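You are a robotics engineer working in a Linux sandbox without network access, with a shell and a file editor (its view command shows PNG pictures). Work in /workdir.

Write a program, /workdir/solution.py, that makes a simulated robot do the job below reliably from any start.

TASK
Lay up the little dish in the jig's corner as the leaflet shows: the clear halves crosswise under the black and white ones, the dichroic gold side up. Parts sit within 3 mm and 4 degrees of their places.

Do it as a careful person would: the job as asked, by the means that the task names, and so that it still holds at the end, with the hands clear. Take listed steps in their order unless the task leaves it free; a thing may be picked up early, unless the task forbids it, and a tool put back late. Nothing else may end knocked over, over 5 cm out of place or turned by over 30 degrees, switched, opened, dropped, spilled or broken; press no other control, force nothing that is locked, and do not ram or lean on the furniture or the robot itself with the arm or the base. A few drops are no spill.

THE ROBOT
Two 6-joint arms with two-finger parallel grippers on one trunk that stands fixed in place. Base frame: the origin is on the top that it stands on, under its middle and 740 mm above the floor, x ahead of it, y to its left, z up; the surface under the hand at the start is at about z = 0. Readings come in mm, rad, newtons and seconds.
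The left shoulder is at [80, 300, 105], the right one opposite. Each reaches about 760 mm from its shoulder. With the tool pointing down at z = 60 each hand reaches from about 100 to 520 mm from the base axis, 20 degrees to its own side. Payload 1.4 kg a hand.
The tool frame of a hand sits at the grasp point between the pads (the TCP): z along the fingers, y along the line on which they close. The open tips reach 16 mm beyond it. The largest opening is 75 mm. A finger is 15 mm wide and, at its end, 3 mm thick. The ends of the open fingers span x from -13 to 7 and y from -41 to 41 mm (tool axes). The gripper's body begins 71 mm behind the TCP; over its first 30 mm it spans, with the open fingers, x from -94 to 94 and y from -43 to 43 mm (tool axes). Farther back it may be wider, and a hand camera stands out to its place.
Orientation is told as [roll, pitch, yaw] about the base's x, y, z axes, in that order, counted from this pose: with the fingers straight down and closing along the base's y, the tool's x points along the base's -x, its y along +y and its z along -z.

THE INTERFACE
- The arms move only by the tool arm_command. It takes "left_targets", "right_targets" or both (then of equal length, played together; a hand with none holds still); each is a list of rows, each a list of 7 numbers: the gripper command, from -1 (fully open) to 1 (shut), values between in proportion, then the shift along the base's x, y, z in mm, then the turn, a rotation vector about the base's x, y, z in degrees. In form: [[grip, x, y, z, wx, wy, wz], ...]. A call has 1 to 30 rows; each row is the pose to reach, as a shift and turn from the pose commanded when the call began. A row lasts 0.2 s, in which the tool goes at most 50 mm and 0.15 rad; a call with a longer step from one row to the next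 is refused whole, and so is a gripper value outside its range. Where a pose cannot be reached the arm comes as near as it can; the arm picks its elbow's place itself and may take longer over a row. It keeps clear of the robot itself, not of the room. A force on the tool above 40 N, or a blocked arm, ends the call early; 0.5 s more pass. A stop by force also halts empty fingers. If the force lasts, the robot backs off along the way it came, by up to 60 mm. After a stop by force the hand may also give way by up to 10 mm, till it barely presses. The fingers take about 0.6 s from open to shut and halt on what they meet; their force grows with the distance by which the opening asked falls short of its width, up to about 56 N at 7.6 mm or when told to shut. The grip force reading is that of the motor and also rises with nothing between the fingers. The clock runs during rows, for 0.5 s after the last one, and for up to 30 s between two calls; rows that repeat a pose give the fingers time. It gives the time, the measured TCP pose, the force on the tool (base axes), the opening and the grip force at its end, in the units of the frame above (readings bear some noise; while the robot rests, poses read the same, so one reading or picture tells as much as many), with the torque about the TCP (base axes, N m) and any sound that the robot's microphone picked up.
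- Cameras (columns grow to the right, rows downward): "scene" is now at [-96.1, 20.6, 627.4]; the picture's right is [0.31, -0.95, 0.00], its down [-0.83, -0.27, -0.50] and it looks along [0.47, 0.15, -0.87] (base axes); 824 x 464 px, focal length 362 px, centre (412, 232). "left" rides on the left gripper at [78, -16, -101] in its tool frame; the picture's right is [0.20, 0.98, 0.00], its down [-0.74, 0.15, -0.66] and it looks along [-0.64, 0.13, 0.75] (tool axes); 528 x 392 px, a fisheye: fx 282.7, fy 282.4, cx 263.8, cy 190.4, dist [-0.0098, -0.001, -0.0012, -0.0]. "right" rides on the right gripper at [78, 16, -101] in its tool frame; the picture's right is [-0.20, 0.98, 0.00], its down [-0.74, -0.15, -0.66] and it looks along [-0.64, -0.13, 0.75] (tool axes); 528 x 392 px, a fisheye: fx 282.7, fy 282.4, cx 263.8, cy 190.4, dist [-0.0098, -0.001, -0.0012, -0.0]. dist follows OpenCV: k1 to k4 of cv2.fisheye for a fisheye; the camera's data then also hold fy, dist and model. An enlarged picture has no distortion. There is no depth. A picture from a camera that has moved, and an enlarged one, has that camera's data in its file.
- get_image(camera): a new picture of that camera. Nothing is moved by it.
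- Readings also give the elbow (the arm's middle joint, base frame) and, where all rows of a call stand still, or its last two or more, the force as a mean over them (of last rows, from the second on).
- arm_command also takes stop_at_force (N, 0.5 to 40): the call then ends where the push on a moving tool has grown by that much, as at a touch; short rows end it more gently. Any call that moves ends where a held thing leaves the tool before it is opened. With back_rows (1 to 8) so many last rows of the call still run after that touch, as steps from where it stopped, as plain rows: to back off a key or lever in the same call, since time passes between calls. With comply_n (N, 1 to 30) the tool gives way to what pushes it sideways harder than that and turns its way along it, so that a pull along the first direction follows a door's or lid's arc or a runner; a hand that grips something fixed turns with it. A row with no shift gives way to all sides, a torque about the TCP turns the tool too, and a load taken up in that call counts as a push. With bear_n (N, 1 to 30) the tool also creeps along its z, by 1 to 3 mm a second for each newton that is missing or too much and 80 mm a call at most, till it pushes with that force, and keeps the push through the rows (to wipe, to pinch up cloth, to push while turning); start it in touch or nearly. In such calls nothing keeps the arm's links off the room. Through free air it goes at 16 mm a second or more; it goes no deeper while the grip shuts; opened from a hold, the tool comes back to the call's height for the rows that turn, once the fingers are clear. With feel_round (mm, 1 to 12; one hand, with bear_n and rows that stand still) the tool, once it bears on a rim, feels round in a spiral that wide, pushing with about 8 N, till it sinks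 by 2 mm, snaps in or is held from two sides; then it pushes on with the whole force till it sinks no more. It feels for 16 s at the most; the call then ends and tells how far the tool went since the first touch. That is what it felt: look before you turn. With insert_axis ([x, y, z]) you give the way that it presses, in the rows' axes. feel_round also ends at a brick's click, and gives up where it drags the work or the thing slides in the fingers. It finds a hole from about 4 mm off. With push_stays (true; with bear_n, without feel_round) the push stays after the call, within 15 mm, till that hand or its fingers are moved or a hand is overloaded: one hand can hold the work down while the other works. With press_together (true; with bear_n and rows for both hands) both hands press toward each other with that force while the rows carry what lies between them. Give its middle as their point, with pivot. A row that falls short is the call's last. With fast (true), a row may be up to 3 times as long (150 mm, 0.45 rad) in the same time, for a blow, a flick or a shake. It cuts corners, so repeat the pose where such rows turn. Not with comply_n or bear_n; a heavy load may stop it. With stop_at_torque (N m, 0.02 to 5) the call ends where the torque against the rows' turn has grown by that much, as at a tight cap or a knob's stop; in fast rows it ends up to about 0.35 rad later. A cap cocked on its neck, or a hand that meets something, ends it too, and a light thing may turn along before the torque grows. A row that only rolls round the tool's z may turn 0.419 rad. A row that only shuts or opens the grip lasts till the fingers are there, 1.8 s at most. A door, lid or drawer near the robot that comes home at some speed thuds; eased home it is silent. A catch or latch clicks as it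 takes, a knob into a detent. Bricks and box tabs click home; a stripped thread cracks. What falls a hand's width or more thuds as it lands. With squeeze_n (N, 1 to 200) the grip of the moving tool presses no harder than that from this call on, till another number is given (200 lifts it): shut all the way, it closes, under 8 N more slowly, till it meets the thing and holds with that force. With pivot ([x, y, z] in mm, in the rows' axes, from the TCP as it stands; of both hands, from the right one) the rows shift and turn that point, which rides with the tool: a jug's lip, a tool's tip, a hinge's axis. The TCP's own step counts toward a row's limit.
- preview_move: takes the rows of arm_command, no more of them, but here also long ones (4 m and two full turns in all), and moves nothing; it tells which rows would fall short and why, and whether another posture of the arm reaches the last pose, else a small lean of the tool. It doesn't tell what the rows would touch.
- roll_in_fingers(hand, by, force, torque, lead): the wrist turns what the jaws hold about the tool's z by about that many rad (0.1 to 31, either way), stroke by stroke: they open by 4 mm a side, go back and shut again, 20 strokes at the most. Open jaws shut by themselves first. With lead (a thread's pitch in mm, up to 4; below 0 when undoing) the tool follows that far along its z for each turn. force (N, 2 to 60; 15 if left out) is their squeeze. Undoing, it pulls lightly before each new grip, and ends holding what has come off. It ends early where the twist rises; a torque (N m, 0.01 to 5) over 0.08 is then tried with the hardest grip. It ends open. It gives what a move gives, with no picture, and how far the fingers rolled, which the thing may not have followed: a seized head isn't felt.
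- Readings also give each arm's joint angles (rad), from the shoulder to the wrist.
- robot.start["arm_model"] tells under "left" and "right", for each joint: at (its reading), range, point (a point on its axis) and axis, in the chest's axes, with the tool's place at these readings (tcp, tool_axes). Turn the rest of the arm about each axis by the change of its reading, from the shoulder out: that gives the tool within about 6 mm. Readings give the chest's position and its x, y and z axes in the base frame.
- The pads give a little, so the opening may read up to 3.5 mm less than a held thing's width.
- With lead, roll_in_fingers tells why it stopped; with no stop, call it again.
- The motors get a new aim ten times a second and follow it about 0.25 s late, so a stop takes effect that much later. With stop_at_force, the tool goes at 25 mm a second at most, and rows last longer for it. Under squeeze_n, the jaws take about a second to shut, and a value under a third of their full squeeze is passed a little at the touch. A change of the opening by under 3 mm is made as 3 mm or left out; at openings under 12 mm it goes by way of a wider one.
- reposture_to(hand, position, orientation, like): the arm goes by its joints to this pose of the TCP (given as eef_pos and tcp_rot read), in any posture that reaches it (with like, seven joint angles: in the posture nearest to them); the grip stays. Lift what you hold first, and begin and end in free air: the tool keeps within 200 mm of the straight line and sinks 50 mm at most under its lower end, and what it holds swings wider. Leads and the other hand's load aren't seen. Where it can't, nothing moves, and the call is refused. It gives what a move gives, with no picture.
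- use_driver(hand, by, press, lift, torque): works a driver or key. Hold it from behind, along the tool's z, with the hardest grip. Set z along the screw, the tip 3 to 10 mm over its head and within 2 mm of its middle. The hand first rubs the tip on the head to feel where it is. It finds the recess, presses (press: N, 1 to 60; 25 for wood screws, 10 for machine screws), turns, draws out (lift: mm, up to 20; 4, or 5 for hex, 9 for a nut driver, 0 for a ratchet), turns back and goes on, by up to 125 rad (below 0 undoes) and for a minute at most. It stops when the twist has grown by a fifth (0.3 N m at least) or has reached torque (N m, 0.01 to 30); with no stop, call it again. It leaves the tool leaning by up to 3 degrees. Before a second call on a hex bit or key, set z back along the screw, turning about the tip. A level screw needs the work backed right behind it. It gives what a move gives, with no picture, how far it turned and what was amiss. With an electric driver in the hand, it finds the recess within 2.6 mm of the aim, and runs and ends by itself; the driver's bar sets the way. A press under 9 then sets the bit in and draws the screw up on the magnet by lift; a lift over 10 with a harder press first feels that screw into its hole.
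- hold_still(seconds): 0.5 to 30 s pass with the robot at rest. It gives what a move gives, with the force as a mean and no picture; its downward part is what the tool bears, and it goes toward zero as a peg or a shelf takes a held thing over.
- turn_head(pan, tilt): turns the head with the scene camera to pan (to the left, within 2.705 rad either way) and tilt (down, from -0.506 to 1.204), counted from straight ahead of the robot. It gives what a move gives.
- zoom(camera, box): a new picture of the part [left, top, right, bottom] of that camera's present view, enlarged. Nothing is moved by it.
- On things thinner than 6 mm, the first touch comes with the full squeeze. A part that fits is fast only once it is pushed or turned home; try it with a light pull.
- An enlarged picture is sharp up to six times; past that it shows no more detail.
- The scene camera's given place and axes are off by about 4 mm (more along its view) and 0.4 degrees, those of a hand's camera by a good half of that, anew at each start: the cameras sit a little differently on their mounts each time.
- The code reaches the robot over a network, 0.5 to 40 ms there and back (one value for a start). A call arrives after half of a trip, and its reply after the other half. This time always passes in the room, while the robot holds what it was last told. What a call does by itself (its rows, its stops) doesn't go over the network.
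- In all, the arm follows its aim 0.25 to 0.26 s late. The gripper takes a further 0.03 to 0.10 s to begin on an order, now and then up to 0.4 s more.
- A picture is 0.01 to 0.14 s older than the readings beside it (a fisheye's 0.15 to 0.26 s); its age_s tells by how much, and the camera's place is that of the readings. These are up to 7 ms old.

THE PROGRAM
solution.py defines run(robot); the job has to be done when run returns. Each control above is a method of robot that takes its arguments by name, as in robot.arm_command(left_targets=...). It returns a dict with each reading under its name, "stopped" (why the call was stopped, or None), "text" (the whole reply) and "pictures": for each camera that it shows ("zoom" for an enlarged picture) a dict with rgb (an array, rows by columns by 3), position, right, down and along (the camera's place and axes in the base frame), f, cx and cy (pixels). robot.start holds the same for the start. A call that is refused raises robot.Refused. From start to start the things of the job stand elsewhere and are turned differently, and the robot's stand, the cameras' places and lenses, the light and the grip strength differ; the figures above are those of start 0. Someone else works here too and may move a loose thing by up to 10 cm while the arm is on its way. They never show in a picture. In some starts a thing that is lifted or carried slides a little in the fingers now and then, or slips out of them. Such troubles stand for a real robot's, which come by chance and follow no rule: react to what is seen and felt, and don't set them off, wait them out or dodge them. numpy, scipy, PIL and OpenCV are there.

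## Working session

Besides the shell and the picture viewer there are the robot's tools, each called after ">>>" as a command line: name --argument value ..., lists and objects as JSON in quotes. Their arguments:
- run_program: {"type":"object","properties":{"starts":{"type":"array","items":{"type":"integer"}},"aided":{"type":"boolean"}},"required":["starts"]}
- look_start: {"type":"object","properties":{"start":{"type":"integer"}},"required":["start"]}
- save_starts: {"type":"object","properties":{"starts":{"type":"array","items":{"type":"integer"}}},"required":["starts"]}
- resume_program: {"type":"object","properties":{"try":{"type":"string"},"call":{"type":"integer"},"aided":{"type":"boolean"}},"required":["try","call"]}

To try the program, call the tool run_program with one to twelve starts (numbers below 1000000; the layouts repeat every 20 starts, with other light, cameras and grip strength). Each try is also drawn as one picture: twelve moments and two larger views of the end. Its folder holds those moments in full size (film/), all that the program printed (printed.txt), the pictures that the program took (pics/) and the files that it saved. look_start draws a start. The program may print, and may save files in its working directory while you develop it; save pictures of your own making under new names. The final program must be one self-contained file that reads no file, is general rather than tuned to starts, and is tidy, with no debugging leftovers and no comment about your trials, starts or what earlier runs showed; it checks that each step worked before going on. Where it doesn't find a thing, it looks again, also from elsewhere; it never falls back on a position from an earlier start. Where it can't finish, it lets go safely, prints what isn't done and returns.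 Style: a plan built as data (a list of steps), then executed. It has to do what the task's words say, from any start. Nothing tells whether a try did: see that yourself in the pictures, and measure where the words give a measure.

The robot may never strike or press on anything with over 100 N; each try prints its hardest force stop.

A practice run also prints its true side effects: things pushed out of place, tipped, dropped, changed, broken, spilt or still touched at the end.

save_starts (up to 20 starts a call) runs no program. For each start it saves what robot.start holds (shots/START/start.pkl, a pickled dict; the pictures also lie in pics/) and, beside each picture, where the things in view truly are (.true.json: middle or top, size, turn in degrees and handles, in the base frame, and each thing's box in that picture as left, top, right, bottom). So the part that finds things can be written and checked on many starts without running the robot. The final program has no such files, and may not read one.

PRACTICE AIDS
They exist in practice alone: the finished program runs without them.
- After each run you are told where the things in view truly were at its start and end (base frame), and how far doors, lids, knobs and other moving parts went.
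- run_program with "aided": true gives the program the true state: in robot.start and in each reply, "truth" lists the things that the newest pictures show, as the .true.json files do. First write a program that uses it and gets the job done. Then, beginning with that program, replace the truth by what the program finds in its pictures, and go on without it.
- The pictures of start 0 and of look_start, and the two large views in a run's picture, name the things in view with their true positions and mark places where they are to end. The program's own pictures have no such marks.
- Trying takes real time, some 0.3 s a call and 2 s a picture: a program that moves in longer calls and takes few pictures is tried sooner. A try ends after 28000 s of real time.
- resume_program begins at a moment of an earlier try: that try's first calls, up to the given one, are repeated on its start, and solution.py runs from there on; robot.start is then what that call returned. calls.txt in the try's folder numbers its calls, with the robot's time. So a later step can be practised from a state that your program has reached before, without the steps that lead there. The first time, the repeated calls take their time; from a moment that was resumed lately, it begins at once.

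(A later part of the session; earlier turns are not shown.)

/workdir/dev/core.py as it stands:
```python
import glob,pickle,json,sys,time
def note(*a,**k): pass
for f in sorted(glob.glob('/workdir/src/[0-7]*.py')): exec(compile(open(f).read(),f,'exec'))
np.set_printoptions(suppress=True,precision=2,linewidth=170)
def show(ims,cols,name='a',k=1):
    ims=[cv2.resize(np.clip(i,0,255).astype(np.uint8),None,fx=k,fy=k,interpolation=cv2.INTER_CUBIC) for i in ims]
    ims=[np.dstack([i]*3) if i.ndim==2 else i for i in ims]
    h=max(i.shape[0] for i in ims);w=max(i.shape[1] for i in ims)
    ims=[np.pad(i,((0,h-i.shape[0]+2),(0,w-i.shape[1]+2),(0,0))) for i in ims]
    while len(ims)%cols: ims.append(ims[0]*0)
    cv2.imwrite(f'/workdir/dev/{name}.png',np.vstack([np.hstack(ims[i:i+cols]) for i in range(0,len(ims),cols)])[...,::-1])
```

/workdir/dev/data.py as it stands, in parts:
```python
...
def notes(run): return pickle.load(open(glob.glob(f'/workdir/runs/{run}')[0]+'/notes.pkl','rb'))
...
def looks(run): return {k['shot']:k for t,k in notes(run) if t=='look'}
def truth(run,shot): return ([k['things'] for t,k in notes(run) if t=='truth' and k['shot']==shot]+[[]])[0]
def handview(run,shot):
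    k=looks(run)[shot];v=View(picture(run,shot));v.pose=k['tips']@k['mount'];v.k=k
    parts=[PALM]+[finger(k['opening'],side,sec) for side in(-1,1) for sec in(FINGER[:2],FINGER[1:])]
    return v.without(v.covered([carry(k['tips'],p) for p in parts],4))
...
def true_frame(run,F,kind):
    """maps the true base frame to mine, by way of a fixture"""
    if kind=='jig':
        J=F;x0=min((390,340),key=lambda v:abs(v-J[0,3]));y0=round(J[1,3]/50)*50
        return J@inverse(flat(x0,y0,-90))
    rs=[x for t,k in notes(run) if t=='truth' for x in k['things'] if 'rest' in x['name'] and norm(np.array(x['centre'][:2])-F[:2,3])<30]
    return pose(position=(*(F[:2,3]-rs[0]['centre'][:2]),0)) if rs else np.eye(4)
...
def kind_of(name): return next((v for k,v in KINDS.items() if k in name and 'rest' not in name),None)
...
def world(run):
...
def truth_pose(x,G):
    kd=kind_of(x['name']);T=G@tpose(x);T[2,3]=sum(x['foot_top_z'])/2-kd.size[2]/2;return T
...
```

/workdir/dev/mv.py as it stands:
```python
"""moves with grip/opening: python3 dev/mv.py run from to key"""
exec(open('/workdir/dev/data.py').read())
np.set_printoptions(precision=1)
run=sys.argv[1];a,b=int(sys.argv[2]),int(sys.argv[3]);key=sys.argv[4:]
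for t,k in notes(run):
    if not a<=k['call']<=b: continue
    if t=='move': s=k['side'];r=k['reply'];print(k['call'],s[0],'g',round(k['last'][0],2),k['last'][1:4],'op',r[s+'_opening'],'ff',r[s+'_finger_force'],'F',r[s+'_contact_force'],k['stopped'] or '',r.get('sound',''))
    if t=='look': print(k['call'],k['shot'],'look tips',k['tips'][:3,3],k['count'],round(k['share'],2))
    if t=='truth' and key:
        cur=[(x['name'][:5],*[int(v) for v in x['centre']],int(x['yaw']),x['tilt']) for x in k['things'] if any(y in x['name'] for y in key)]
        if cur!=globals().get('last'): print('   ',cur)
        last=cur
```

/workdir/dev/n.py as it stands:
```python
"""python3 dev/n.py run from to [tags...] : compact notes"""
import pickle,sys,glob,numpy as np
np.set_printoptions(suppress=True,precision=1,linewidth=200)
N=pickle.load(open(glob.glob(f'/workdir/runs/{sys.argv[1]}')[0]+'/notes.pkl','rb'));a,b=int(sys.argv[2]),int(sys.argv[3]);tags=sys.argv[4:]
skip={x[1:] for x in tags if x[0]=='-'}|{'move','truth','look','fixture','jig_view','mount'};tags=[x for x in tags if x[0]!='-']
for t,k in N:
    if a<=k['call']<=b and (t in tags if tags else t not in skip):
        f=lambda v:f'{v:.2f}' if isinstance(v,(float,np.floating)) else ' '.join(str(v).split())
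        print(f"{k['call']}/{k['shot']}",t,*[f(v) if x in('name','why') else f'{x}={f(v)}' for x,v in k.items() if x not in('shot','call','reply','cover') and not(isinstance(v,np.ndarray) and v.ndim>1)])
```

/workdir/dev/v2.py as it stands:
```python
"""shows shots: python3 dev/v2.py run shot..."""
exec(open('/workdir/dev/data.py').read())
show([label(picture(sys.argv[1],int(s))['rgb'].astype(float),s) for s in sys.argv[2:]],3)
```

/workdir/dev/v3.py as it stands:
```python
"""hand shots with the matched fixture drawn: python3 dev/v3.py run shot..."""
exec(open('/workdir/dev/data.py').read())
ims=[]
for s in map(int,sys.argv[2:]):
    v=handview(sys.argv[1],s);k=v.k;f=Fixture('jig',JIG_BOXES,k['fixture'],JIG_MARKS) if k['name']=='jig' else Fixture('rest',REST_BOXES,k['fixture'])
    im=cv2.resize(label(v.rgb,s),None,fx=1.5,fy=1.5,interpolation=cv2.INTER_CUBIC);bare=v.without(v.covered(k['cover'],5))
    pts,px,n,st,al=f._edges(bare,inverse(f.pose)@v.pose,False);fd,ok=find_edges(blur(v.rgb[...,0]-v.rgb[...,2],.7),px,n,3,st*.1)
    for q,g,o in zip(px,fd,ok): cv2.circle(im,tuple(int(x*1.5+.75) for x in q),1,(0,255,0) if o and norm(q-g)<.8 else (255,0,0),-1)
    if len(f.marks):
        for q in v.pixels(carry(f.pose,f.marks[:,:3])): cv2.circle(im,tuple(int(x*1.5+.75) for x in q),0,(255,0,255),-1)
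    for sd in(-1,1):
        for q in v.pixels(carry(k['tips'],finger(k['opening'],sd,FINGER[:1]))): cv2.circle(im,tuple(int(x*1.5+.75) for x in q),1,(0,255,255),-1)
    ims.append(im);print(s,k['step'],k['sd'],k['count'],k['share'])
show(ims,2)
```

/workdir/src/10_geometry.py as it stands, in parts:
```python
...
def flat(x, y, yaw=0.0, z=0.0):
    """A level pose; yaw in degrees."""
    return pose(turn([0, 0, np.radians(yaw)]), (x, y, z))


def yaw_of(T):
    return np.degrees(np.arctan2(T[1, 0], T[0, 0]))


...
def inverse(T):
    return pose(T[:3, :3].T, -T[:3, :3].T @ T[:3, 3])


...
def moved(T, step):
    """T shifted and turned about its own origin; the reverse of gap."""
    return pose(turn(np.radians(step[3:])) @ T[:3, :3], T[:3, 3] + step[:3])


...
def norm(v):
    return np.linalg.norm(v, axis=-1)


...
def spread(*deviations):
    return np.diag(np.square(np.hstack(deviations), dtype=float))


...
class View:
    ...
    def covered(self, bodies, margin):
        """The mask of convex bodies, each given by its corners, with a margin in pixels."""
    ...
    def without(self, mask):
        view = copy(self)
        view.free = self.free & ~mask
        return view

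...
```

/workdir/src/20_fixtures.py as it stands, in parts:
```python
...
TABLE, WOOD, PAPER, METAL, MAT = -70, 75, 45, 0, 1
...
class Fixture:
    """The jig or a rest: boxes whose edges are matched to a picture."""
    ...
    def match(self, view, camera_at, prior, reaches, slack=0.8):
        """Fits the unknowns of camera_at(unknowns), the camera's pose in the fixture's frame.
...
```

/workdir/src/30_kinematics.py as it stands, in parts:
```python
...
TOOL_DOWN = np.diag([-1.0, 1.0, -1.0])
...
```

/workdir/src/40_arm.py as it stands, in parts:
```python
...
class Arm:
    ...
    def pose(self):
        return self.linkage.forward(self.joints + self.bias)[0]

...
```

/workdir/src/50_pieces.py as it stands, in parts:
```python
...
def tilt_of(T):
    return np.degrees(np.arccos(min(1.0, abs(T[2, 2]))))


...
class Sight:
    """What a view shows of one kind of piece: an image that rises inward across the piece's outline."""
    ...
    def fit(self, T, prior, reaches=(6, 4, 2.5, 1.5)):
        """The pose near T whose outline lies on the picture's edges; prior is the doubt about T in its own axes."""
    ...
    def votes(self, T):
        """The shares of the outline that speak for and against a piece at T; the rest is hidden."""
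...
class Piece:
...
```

```bash
cd /workdir && python3 dev/mv.py 016_start47 836 846 pebble | cut -c1-150; python3 dev/mv.py 016_start47 750 767 square | cut -c1-150;python3 dev/n.py 016_start47 750 767 load; python3 dev/v3.py 016_start47 173 252 254 278
```

```text
    [('turqu', 364, -229, 29, -64, 1)]
836 r g 1.0 [ 1.1 -0.3  0.8] op 14.7 ff 11.5 F [-1.8, -0.1, -0.7]  
    [('turqu', 367, -227, 31, -64, 1)]
837 r g 1.0 [1.  1.8 2.2] op 14.7 ff 12.3 F [-2.2, -0.6, -1.0]  
    [('turqu', 364, -229, 28, -64, 1)]
838 r g 1.0 [-3.  -0.9 -1.5] op 14.7 ff 12.4 F [2.0, 1.1, -0.5]  
839 277 look tips [ 358.8 -222.1   18.8] 186 0.64
    [('turqu', 364, -229, 29, -64, 1)]
840 r g 1.0 [0.9 0.4 0.5] op 14.7 ff 12.7 F [-3.9, -0.9, -2.1]  
    [('turqu', 366, -229, 30, -64, 1)]
841 r g 1.0 [1.6 1.3 2.1] op 14.7 ff 11.7 F [0.5, 0.2, -1.2]  
842 278 look tips [ 360.1 -222.    20.4] 187 0.65
    [('turqu', 365, -229, 22, -64, 0)]
843 r g 0.41 [0. 0. 0.] op 21.6 ff 0.0 F [0.6, 0.6, 0.8]  
844 r g 0.41 [-0.6 -0.2 14.3] op 21.6 ff 0.0 F [-0.3, 0.2, -1.0]  
845 r g 0.41 [-0.5 -0.2 46.5] op 21.6 ff 0.0 F [1.4, 0.1, -2.0]  
846 r g 0.41 [-114.3 -150.4   49.1] op 21.6 ff 0.1 F [1.0, 0.9, 0.1]  
    [('littl', 245, -572, 21, -112, 3)]
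750 r g 1.0 [0. 0. 0.] op 13.2 ff 14.9 F [1.8, -1.4, 1.0]  
751 r g 1.0 [0. 0. 0.] op 13.2 ff 14.4 F [0.5, -0.5, 2.6]  
    [('littl', 242, -572, 53, -113, 3)]
752 r g 1.0 [-0.1  0.1 36.9] op 13.2 ff 14.2 F [-0.5, 0.8, -1.0]  
    [('littl', 310, -166, 63, -91, 3)]
753 r g 1.0 [ 70.2 400.5   5.2] op 13.2 ff 15.0 F [-1.4, -1.3, -0.3]  
754 251 look tips [ 310.2 -162.4   53.6] 208 0.68
    [('littl', 317, -174, 37, -91, 3)]
755 r g 1.0 [  6.4  -9.8 -26.7] op 13.2 ff 14.9 F [-6.1, -1.1, -0.6]  
756 252 look tips [ 317.6 -170.1   28.4] 196 0.75
    [('littl', 317, -175, 30, -91, 3)]
757 r g 1.0 [-0.8 -1.3 -8.5] op 13.2 ff 14.3 F [0.9, 0.1, 1.5]  
    [('littl', 316, -175, 27, -91, 3)]
758 r g 1.0 [-1.1 -0.4 -1.2] op 13.2 ff 14.6 F [-6.4, -1.0, -1.4]  
759 r g 1.0 [1.6 0.9 2.9] op 13.2 ff 14.9 F [0.6, 0.2, -0.4]  
760 r g 1.0 [-0.1 -0.3  0.9] op 13.2 ff 14.1 F [0.6, 0.2, -0.1]  
761 253 look tips [ 316.  -171.7   18. ] 182 0.72
    [('littl', 317, -176, 29, -91, 3)]
762 r g 1.0 [0.7 0.4 2. ] op 13.2 ff 15.5 F [0.2, 0.7, -2.3]  
763 254 look tips [ 316.9 -172.    19.7] 170 0.69
    [('littl', 317, -176, 20, -91, 0)]
764 r g 0.47 [0. 0. 0.] op 20.1 ff 0.1 F [-1.0, -0.6, -1.4]  
765 r g 0.47 [-0.1 -0.1 14.3] op 20.1 ff 0.1 F [0.4, 0.2, -1.8]  
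766 r g 0.47 [-0.5 -0.2 47.3] op 20.1 ff 0.1 F [-0.8, -0.6, -1.5]  
767 r g 0.47 [ -69.5 -199.6   49.5] op 20.1 ff 0.0 F [4.3, -1.9, 2.2]  
754/251 load square pro=0.09 contra=0.00 d=[-0.8 -0. -0. -0. 0. 0. ]
756/252 load square pro=0.11 contra=0.00 d=[-1.5 -0. -0. -0. 0. 0. ]
173 [ 0.11  0.01 -0.14  0.12 -0.09 -0.  ] [0.18 0.12 0.58 0.14 0.31 0.08] 207 0.7366548042704626
252 [ 0.44  0.55  0.18 -0.11 -0.24  0.35] [0.12 0.23 0.47 0.29 0.16 0.08] 196 0.7538461538461538
254 [ 0.04 -0.68 -0.05 -0.05  0.02 -0.04] [0.12 0.16 0.36 0.21 0.13 0.08] 170 0.6882591093117408
278 [ 0.08 -0.79 -0.21  0.04 -0.06 -0.15] [0.22 0.11 0.28 0.11 0.23 0.08] 187 0.6515679442508711
```

View /workdir/dev/a.png

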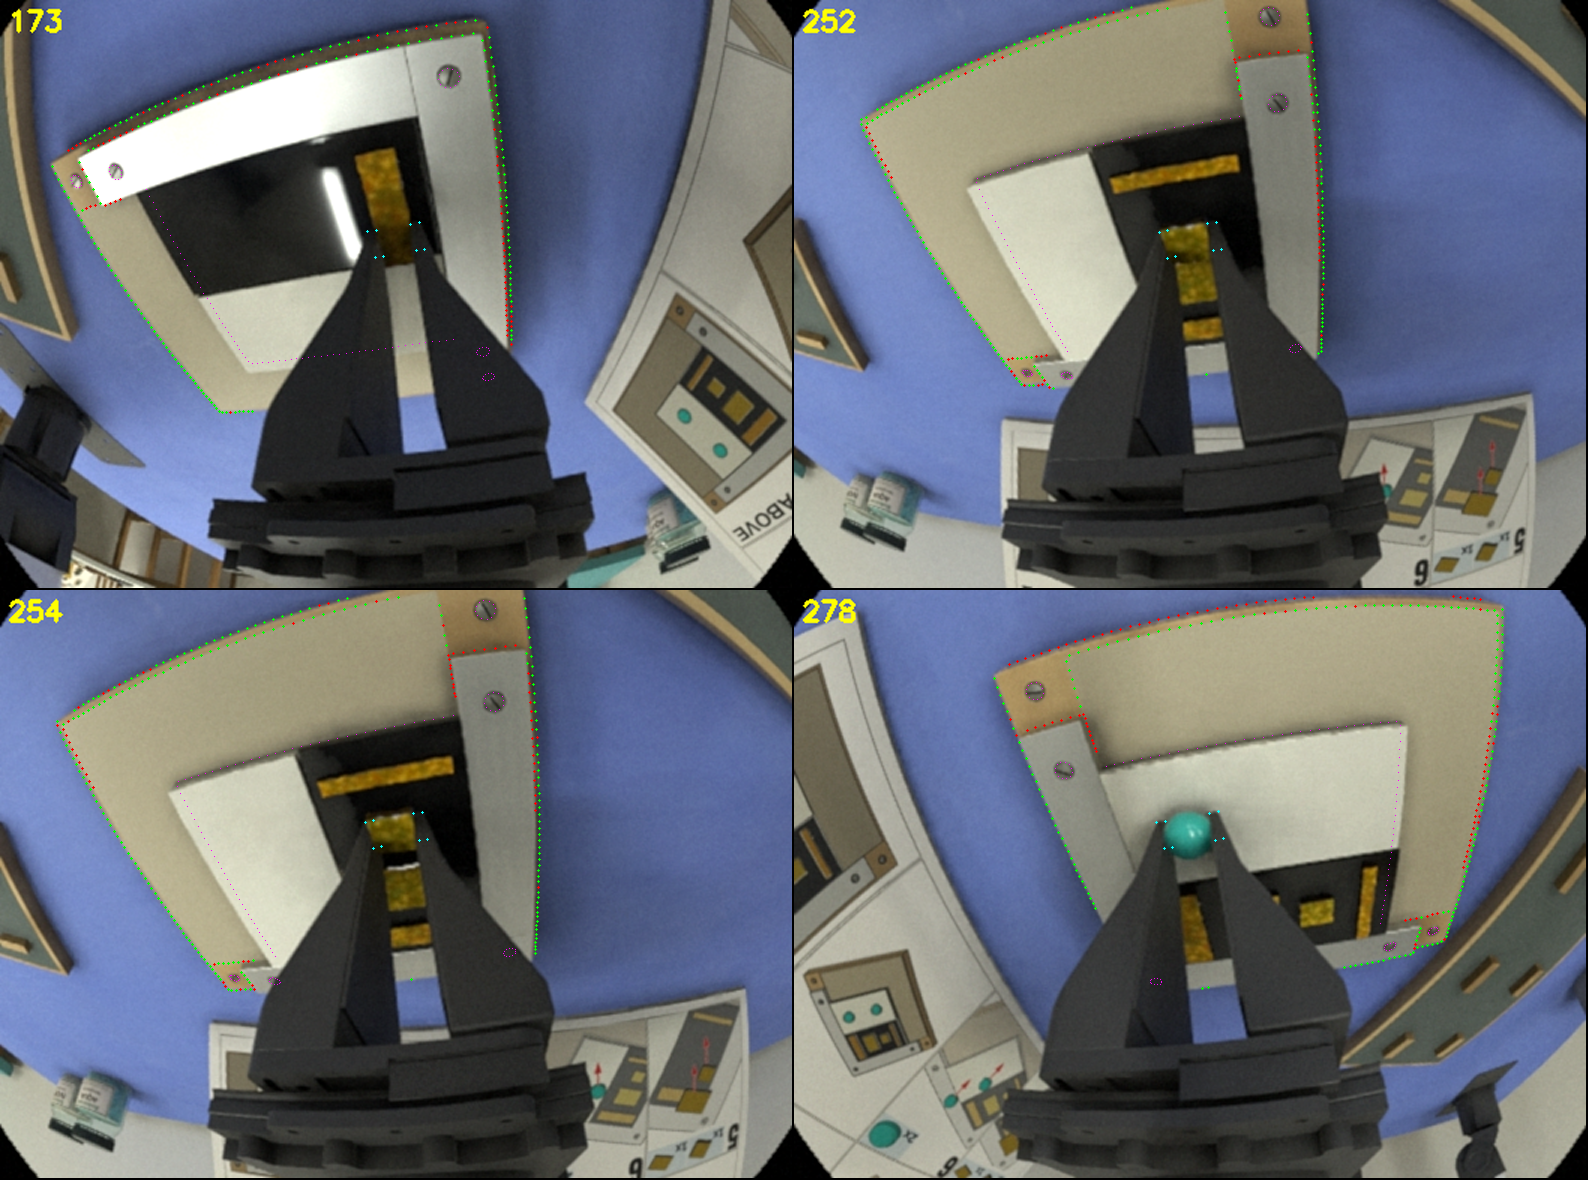

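```bash
cd /workdir && cat > dev/heldz.py <<'E'
"""true minus assumed height of the piece in the fingers, with the doubt at the pick"""
exec(open('/workdir/dev/data.py').read())
np.set_printoptions(precision=1)
for d in sorted(glob.glob(f'/workdir/runs/{sys.argv[1]}')):
    run=os.path.basename(d);N=notes(run);out=[]
    for i,(t,k) in enumerate(N):
        if t=='look': lk=k
        if t=='truth': tr=k
        if t=='gripped': pl=lk
        if t=='move' and k['last'][0]==1: tr1=tr;lk1=lk
        if t=='released' and k['at'][2]<27 and pl['name']=='rest':
            kd=kind_of(k['name']);c=[x for x in tr1['things'] if kind_of(x['name']) is kd]
            if not c: continue
            x=min(c,key=lambda x:norm(np.array(x['centre'][:2])-lk1['tips'][:2,3]));z=sum(x['foot_top_z'])/2-kd.size[2]/2
            T=inverse(pl['fixture'])@pl['tips']
            print(run,k['name'][:6].ljust(6),pl['shot'],'dz %.1f'%(z-k['at'][2]),'sd',pl['sd'],'n',pl['count'],'in rest',T[:2,3].round(),round(yaw_of(T)))
E
python3 dev/heldz.py '01[36]_*'
```

```text
013_start20 clear  15 dz 0.3 sd [0.1 0.7 0.2 0.3 0.2 0.1] n 189 in rest [-0.  1.] 89
013_start20 clear  30 dz 1.6 sd [0.1 0.3 0.5 0.2 0.3 0.1] n 180 in rest [89.  1.] 88
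013_start20 black  47 dz 0.2 sd [0.1 0.2 0.5 0.2 0.3 0.1] n 231 in rest [-89.  -0.] 90
013_start27 clear  16 dz 2.2 sd [0.4 0.8 0.2 0.3 0.2 0.1] n 169 in rest [-0. -1.] 89
013_start27 clear  33 dz 4.9 sd [0.2 0.2 0.7 0.3 0.4 0.1] n 157 in rest [88. -1.] 90
013_start27 black  58 dz 1.4 sd [0.2 0.2 0.7 0.2 0.4 0.1] n 185 in rest [-90.   1.] -90
013_start27 white  73 dz -0.7 sd [0.2 0.1 0.7 0.2 0.4 0.1] n 199 in rest [99. -0.] 90
013_start27 broad  87 dz 0.5 sd [0.9 2.6 1.  0.3 0.7 0.1] n 155 in rest [ 18. -30.] 0
013_start27 slim b 95 dz -0.4 sd [1.1 2.8 0.6 0.3 0.7 0.1] n 168 in rest [19. 31.] 0
013_start27 oblong 104 dz -1.5 sd [0.3 1.  0.8 0.3 0.5 0.1] n 149 in rest [-52. -30.] 0
013_start27 square 113 dz 1.1 sd [0.1 0.4 0.3 0.1 0.1 0.1] n 333 in rest [-52.  30.] 91
013_start27 pebble 125 dz 4.3 sd [0.2 0.2 0.7 0.4 0.3 0.1] n 165 in rest [-108.   31.] 154
013_start32 clear  33 dz -0.4 sd [0.2 0.5 0.1 0.2 0.2 0.1] n 127 in rest [ -3. -21.] 80
013_start32 clear  49 dz -0.2 sd [0.3 0.4 0.7 0.2 0.5 0.1] n 133 in rest [89.  0.] 89
013_start32 black  68 dz 1.8 sd [0.1 0.3 0.7 0.2 0.4 0.1] n 180 in rest [-94.   1.] 86
013_start32 white  83 dz 2.9 sd [0.2 0.2 0.6 0.2 0.4 0.1] n 161 in rest [100.  -0.] 90
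013_start32 broad  117 dz -2.0 sd [0.2 2.9 1.  0.2 0.7 0.1] n 151 in rest [ 18. -31.] -2
013_start32 slim b 126 dz 0.5 sd [0.5 2.6 0.6 0.2 0.7 0.1] n 170 in rest [18. 31.] 0
013_start32 oblong 136 dz 0.5 sd [0.5 0.2 0.7 0.1 0.8 0.1] n 172 in rest [-52. -31.] -180
013_start32 square 156 dz -1.0 sd [0.2 0.1 1.  0.2 0.8 0.1] n 186 in rest [-52.  30.] 178
013_start32 pebble 164 dz -0.3 sd [0.3 0.2 0.5 0.3 0.5 0.2] n 172 in rest [-110.  -30.] -177
013_start32 pebble 174 dz 4.0 sd [0.2 0.2 0.8 0.3 0.4 0.1] n 157 in rest [-108.   30.] 138
013_start55 clear  13 dz 1.6 sd [0.3 0.7 0.1 0.3 0.2 0.1] n 158 in rest [-0.  0.] 90
013_start55 clear  33 dz 1.0 sd [0.3 0.3 0.6 0.2 0.3 0.1] n 147 in rest [89. -0.] 89
016_start37 clear  14 dz 0.3 sd [0.2 0.7 0.2 0.3 0.2 0.1] n 220 in rest [0. 0.] 90
016_start37 clear  28 dz 1.4 sd [0.1 0.3 0.5 0.2 0.2 0.1] n 174 in rest [91.  1.] 90
016_start37 black  44 dz 2.3 sd [0.1 0.2 0.5 0.2 0.3 0.1] n 222 in rest [-89.   0.] 90
016_start37 white  65 dz 1.2 sd [0.2 0.4 0.7 0.2 0.4 0.1] n 143 in rest [100.   0.] 90
016_start37 broad  88 dz 0.4 sd [0.4 1.8 0.4 0.1 0.5 0.1] n 206 in rest [ 19. -30.] -1
016_start37 slim b 96 dz -1.1 sd [0.7 3.2 1.2 0.2 0.9 0.1] n 150 in rest [16. 30.] 0
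016_start37 oblong 105 dz 0.8 sd [0.6 0.2 0.9 0.2 1.1 0.1] n 166 in rest [-52. -31.] 180
016_start40 clear  14 dz 0.2 sd [0.1 0.6 0.1 0.2 0.2 0.1] n 192 in rest [1. 0.] 90
016_start40 clear  32 dz 1.4 sd [0.1 0.4 0.6 0.2 0.3 0.1] n 158 in rest [90.  2.] 90
016_start46 clear  15 dz 0.3 sd [0.1 0.7 0.1 0.3 0.1 0.1] n 196 in rest [0. 1.] 89
016_start46 clear  40 dz 1.9 sd [0.2 0.4 0.6 0.2 0.3 0.1] n 159 in rest [91.  1.] 90
016_start47 clear  15 dz 0.6 sd [0.4 0.7 0.2 0.3 0.2 0.1] n 160 in rest [-0. -1.] 90
016_start47 clear  53 dz 1.4 sd [0.3 0.2 0.8 0.3 0.4 0.1] n 141 in rest [89.  1.] 90
016_start47 black  69 dz -7.7 sd [0.2 0.2 0.6 0.2 0.3 0.1] n 213 in rest [-89.   0.] -90
016_start47 white  102 dz 2.3 sd [0.1 0.1 0.6 0.2 0.3 0.1] n 204 in rest [100.   0.] 90
016_start47 broad  169 dz 0.5 sd [0.2 0.8 0.4 0.2 0.4 0.1] n 153 in rest [ 28. -31.] 179
016_start47 slim b 214 dz 0.2 sd [0.7 1.8 0.6 0.3 0.7 0.1] n 163 in rest [18. 30.] 0
016_start47 oblong 224 dz -0.1 sd [0.3 1.  0.8 0.2 0.5 0.1] n 145 in rest [-51. -31.] 0
016_start47 square 250 dz 8.1 sd [0.1 0.4 0.3 0.1 0.1 0.1] n 301 in rest [-52.  25.] 88
016_start47 pebble 274 dz 3.6 sd [0.2 0.2 0.6 0.3 0.3 0.1] n 183 in rest [-107.   29.] 154
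016_start47 pebble 294 dz 0.0 sd [0.2 0.1 0.2 0.2 0.3 0.1] n 259 in rest [-108.  -30.] 154
```

```bash
cd /workdir && cat > dev/t32.py <<'E'
"""calibrates the rest's model against the true held heights"""
exec(open('/workdir/dev/data.py').read())
np.set_printoptions(precision=2)
D=[]
for d in sorted(glob.glob('/workdir/runs/01[356]_*')):
    run=os.path.basename(d);N=notes(run)
    for i,(t,k) in enumerate(N):
        if t=='look': lk=k
        if t=='truth': tr=k
        if t=='gripped': pl=lk
        if t=='move' and k['last'][0]==1: tr1=tr;lk1=lk
        if t=='released' and k['at'][2]<27 and pl['name']=='rest':
            kd=kind_of(k['name']);c=[x for x in tr1['things'] if kind_of(x['name']) is kd]
            if not c: continue
            x=min(c,key=lambda x:norm(np.array(x['centre'][:2])-lk1['tips'][:2,3]));dz=sum(x['foot_top_z'])/2-kd.size[2]/2-k['at'][2]
            if abs(dz)<6: v=handview(run,pl['shot']);D.append((v.without(v.covered(pl['cover'],5)),pl,dz))
print([x for t,k in N if t=='truth' for x in k['things'] if 'rest' in x['name']][0],len(D))
def trial(bx,by,mx,my,z=12,detail=False):
    boxes=[((-bx,-by,0.5),(bx,by,z-.2),WOOD),((-mx,-my,z-.2),(mx,my,z),MAT)];E=[];S=[]
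    for v,k,dz in D:
        f=Fixture('rest',boxes,k['fixture'])
        x,c,n,sh=f.match(v,lambda y:inverse(f.pose)@moved(k['tips'],y)@k['mount'],spread([5]*3,[1.5]*3),(4,3,3));E.append(dz+x[2]);S.append(sh)
    E=np.array(E);print(bx,by,mx,my,z,'mean %.2f sd %.2f share %.3f'%(E.mean(),E.std(),np.mean(S)),E.round(0) if detail else '')
for a in eval(sys.argv[1]): trial(*a)
E
python3 dev/t32.py '[(135,62,130,57,12,1),(135,61.5,130,56.5),(135,62.5,130,57.5),(135,62,130,56.5),(135,62,130,57.5),(135,62,129.5,57),(135,62,130.5,57),(134.5,62,130,57),(135.5,62,130,57),(135,62,130,57,11.3),(135,62,130,57,12.7)]'
```

```text
{'name': 'ribbed offcut rest', 'centre': [291.0, -532.0, 10.0], 'size': [270.0, 124.0, 19.0], 'yaw': -109.0, 'tilt': 0, 'foot_top_z': [0.0, 19.0]} 54
135 62 130 57 12 mean 1.16 sd 1.70 share 0.803 [ 0.  2.  1.  2.  7.  4.  1.  1. -1. -2.  1.  5. -0. -1.  1.  4. -2.  0.  1. -1. -0.  2.  2.  1.  2.  2.  1.  1.  2.  1.  3.  0.  2.  1.  3.  0.  2.  2.  1. -0. -2.  1.
  0.  2.  0.  2.  1.  4.  2.  0.  0. -1.  4.  0.]
135 61.5 130 56.5 12 mean 0.67 sd 1.71 share 0.792 
135 62.5 130 57.5 12 mean 1.67 sd 1.65 share 0.783 
135 62 130 56.5 12 mean 1.08 sd 1.90 share 0.659 
135 62 130 57.5 12 mean 1.01 sd 1.38 share 0.841 
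135 62 129.5 57 12 mean 1.36 sd 1.81 share 0.772 
135 62 130.5 57 12 mean 1.07 sd 1.70 share 0.784 
134.5 62 130 57 12 mean 1.07 sd 1.70 share 0.781 
135.5 62 130 57 12 mean 1.47 sd 1.74 share 0.788 
135 62 130 57 11.3 mean 0.47 sd 1.59 share 0.808 
135 62 130 57 12.7 mean 1.85 sd 1.75 share 0.769 
```

```bash
cd /workdir && python3 dev/v3.py 013_start27 33 125 && cp dev/a.png dev/b.png && python3 dev/v3.py 016_start47 274 102 && python3 -c "
import cv2,numpy as np
cv2.imwrite('/workdir/dev/a.png',np.vstack([cv2.imread('/workdir/dev/b.png'),cv2.imread('/workdir/dev/a.png')]))"
```

```text
33 [ 0.92  0.2   0.41  0.04  0.11 -0.3 ] [0.23 0.19 0.7  0.27 0.38 0.08] 157 0.7040358744394619
125 [-0.42  0.65  0.1   0.06 -0.05  0.07] [0.18 0.18 0.66 0.37 0.29 0.09] 165 0.7932692307692307
274 [ 0.74  0.22  0.39  0.02 -0.15  0.12] [0.16 0.17 0.59 0.31 0.27 0.08] 183 0.820627802690583
102 [-0.21  0.5  -0.02 -0.01  0.15 -0.03] [0.15 0.13 0.57 0.18 0.3  0.07] 204 0.8429752066115702
```

View /workdir/dev/a.png

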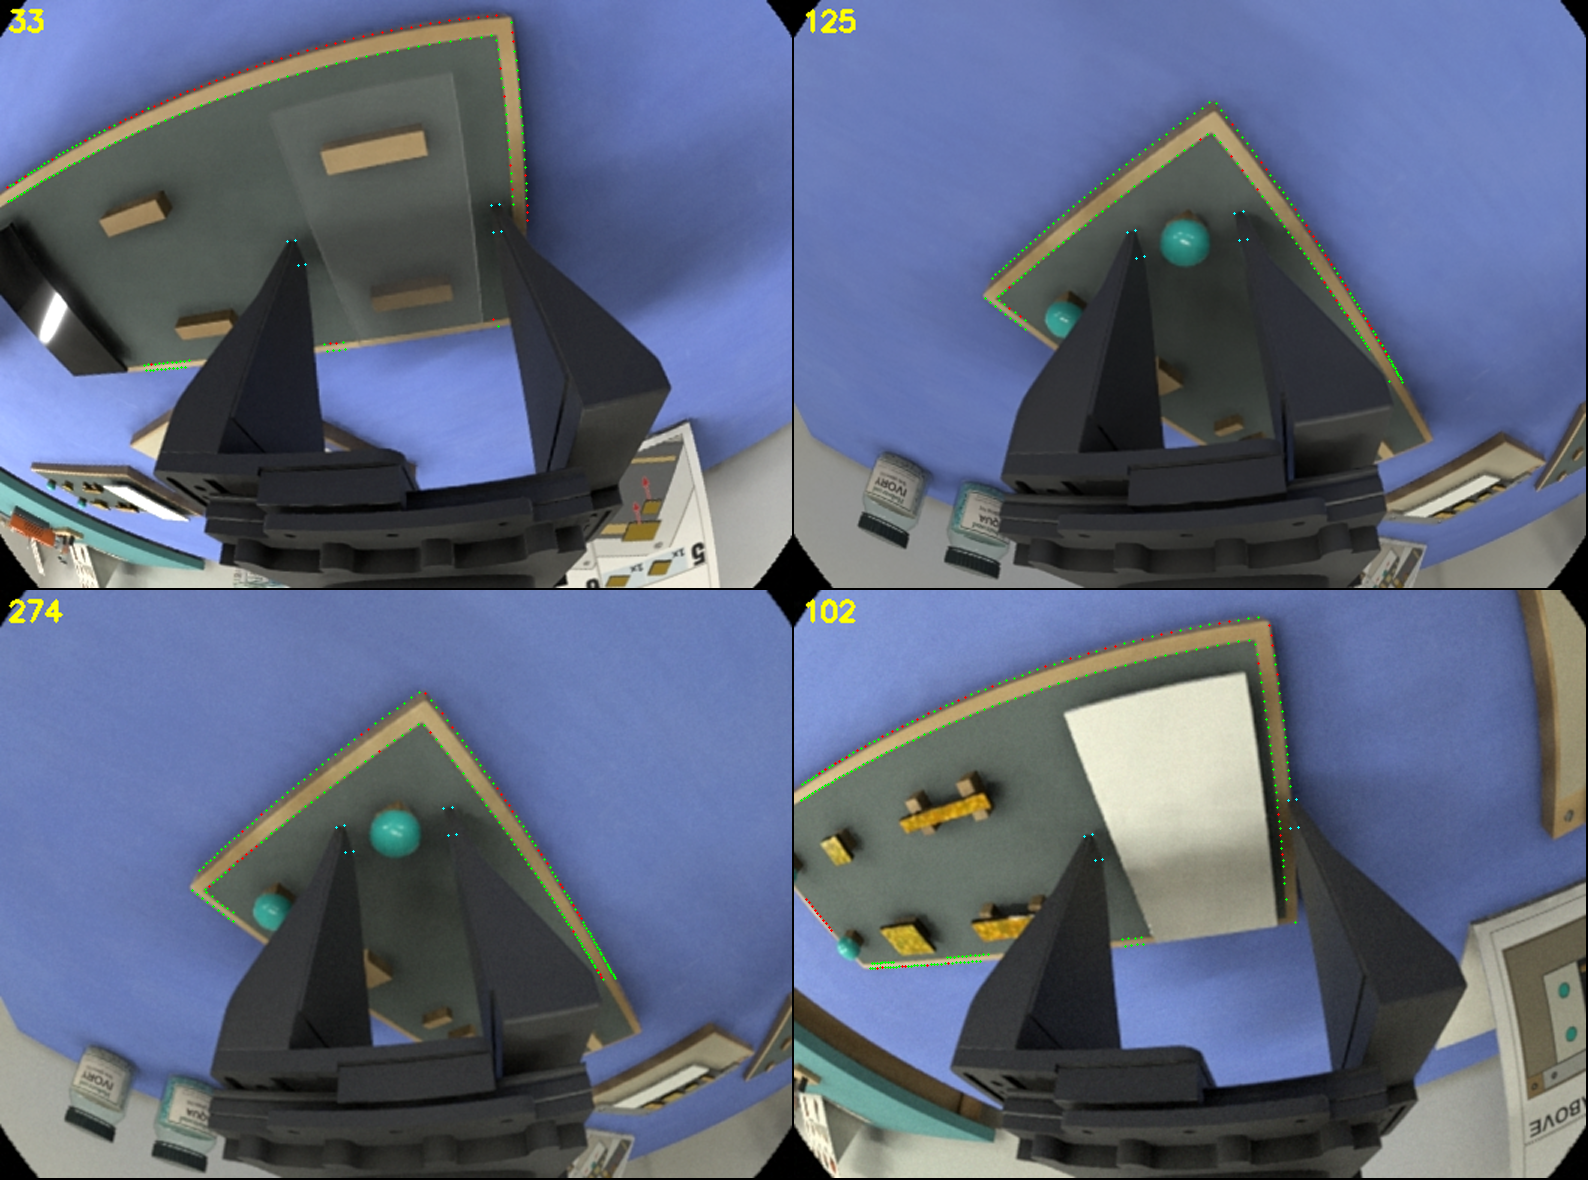

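```bash
cd /workdir && cat > dev/t33.py <<'E'
"""held height from the piece's apparent size, against the truth"""
exec(open('/workdir/dev/data.py').read())
np.set_printoptions(precision=1);R={}
for d in sorted(glob.glob('/workdir/runs/01[356]_*')):
    run=os.path.basename(d);N=notes(run);F=world(run);G=true_frame(run,F[0].pose,'jig')@flat(-.4,-.4)
    for t,k in N:
        if t!='load' or 'half' in k['name'] or looks(run)[k['shot']]['name']!='jig': continue
        v=handview(run,k['shot']);tips=v.k['tips'];kd=kind_of(k['name']);tr=truth(run,k['shot']);c=[x for x in tr if kind_of(x['name']) is kd]
        if not c or tips[2,3]>36: continue
        x=min(c,key=lambda x:norm(np.array(x['centre'][:2])-tips[:2,3]));U=truth_pose(x,G);held=inverse(tips)@U
        if tilt_of(tips)<4: held[:3,:3]=np.round(held[:3,:3]) if not kd.is_round else TOOL_DOWN
        held[1,3]=0;U=tips@held;oth=[Piece(kind_of(y['name']),truth_pose(y,G)) for y in tr if kind_of(y['name']) and y is not x]
        S=Sight(v,kd,F,oth);ax=np.kron(np.eye(2),held[:3,:3].T);out=[]
        for dz in(-3,0,3):
            ray=U[:3,3]-v.pose[:3,3];T0=pose(U[:3,:3],U[:3,3]+ray/ray[2]*dz)
            T=S.fit(T0,ax@spread(4,.7,3,.3,.01 if kd.is_round else 1,.01 if kd.is_round else 1)@ax.T);out.append(T[2,3]-U[2,3])
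        R.setdefault(kd.name,[]).append((*out,*S.votes(T)))
for k,a in R.items(): a=np.array(a);print(k,len(a),'mean',a.mean(0),'sd',a.std(0))
E
python3 dev/t33.py
```

```text
broad bar 11 mean [-3.  -0.4  2.4  0.4  0. ] sd [0.4 0.5 0.6 0.2 0. ]
slim bar 6 mean [-2.9  0.6  3.4  0.2  0. ] sd [0.5 0.3 0.3 0.1 0. ]
oblong 6 mean [-2.8 -0.2  2.3  0.4  0. ] sd [0.3 1.  0.6 0.  0. ]
square 6 mean [-2.9 -0.   3.1  0.1  0. ] sd [0.4 0.3 0.3 0.  0. ]
pebble 12 mean [-3.1 -0.3  2.6  0.2  0. ] sd [0.4 0.2 0.2 0.  0. ]
```

```bash
cd /workdir && python3 dev/n.py 016_start47 0 13 search | cut -c1-150; python3 dev/n.py 016_start47 705 732 search confirm| cut -c1-150;python3 dev/v2.py 016_start47 6 7 8 9 229 243
```

```text
8/6 search black half radius=85 pro=0.46 contra=0.54 at=[ 282.1 -546.9 19. ] yaw=-37.48 tilt=0.01
8/6 search square radius=85 pro=0.78 contra=0.22 at=[ 317.9 -532.1 19. ] yaw=-42.89 tilt=0.00
8/6 search clear half radius=85 pro=0.18 contra=0.42 at=[ 332.3 -545.3 20.7] yaw=-38.10 tilt=5.90
8/6 search clear half radius=85 pro=0.18 contra=0.42 at=[ 332.3 -545.3 20.7] yaw=-38.10 tilt=5.90
9/7 search black half radius=85 pro=0.46 contra=0.54 at=[ 343.1 -520.2 20.2] yaw=-60.41 tilt=11.58
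9/7 search white half radius=85 pro=0.92 contra=0.08 at=[ 318.7 -433.8 19. ] yaw=-18.80 tilt=0.04
9/7 search clear half radius=85 pro=0.33 contra=0.27 at=[ 278.5 -477.3 19. ] yaw=-18.85 tilt=0.01
9/7 search clear half radius=85 pro=0.33 contra=0.27 at=[ 278.5 -477.3 19. ] yaw=-18.85 tilt=0.01
10/8 search black half radius=85 pro=0.95 contra=0.05 at=[ 137.6 -147.9 19. ] yaw=-27.62 tilt=0.02
10/8 search clear half radius=85 pro=0.98 contra=0.00 at=[179.2 -67.8 19. ] yaw=-26.61 tilt=0.04
10/8 search clear half radius=85 pro=0.35 contra=0.15 at=[ 108.4 -106.5 22. ] yaw=62.59 tilt=0.00
11/9 search clear half radius=85 pro=0.98 contra=0.00 at=[220.9 12.3 19. ] yaw=-26.95 tilt=0.06
705/228 confirm broad bar pro=1.00 contra=0.00 d=[ 0.1 0. -0. 0. -0. -0. ]
705/228 confirm slim bar pro=1.00 contra=0.00 d=[-0. 0. 0. 0. -0. 0.3]
705/228 confirm oblong pro=1.00 contra=0.00 d=[-0.4 -0.4 0. -0. 0. 0.4]
705/228 confirm black half pro=1.00 contra=0.00 d=[ 0.2 0. 0. 0. 0. -0.1]
705/228 confirm white half pro=0.98 contra=0.02 d=[ 0.1 -0.3 0. -0. -0. 0. ]
708/229 confirm square pro=0.00 contra=1.00 d=[-1.1 -1.2 -0. 0. -0. 0.4]
730/243 search square radius=105 pro=0.96 contra=0.04 at=[ 239.9 -568.9 12. ] yaw=-22.31 tilt=0.00
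732/244 confirm broad bar pro=1.00 contra=0.00 d=[ 0. -0. -0. 0. 0. 0.]
732/244 confirm slim bar pro=1.00 contra=0.00 d=[-0. 0.1 0. -0. -0. -0.1]
732/244 confirm oblong pro=1.00 contra=0.00 d=[ 0.1 -0. -0. -0. 0. 0.1]
732/244 confirm black half pro=1.00 contra=0.00 d=[-0.2 -0. -0. -0. 0. 0. ]
732/244 confirm white half pro=0.97 contra=0.03 d=[-0.1 0.3 -0. 0. 0. 0.1]
```

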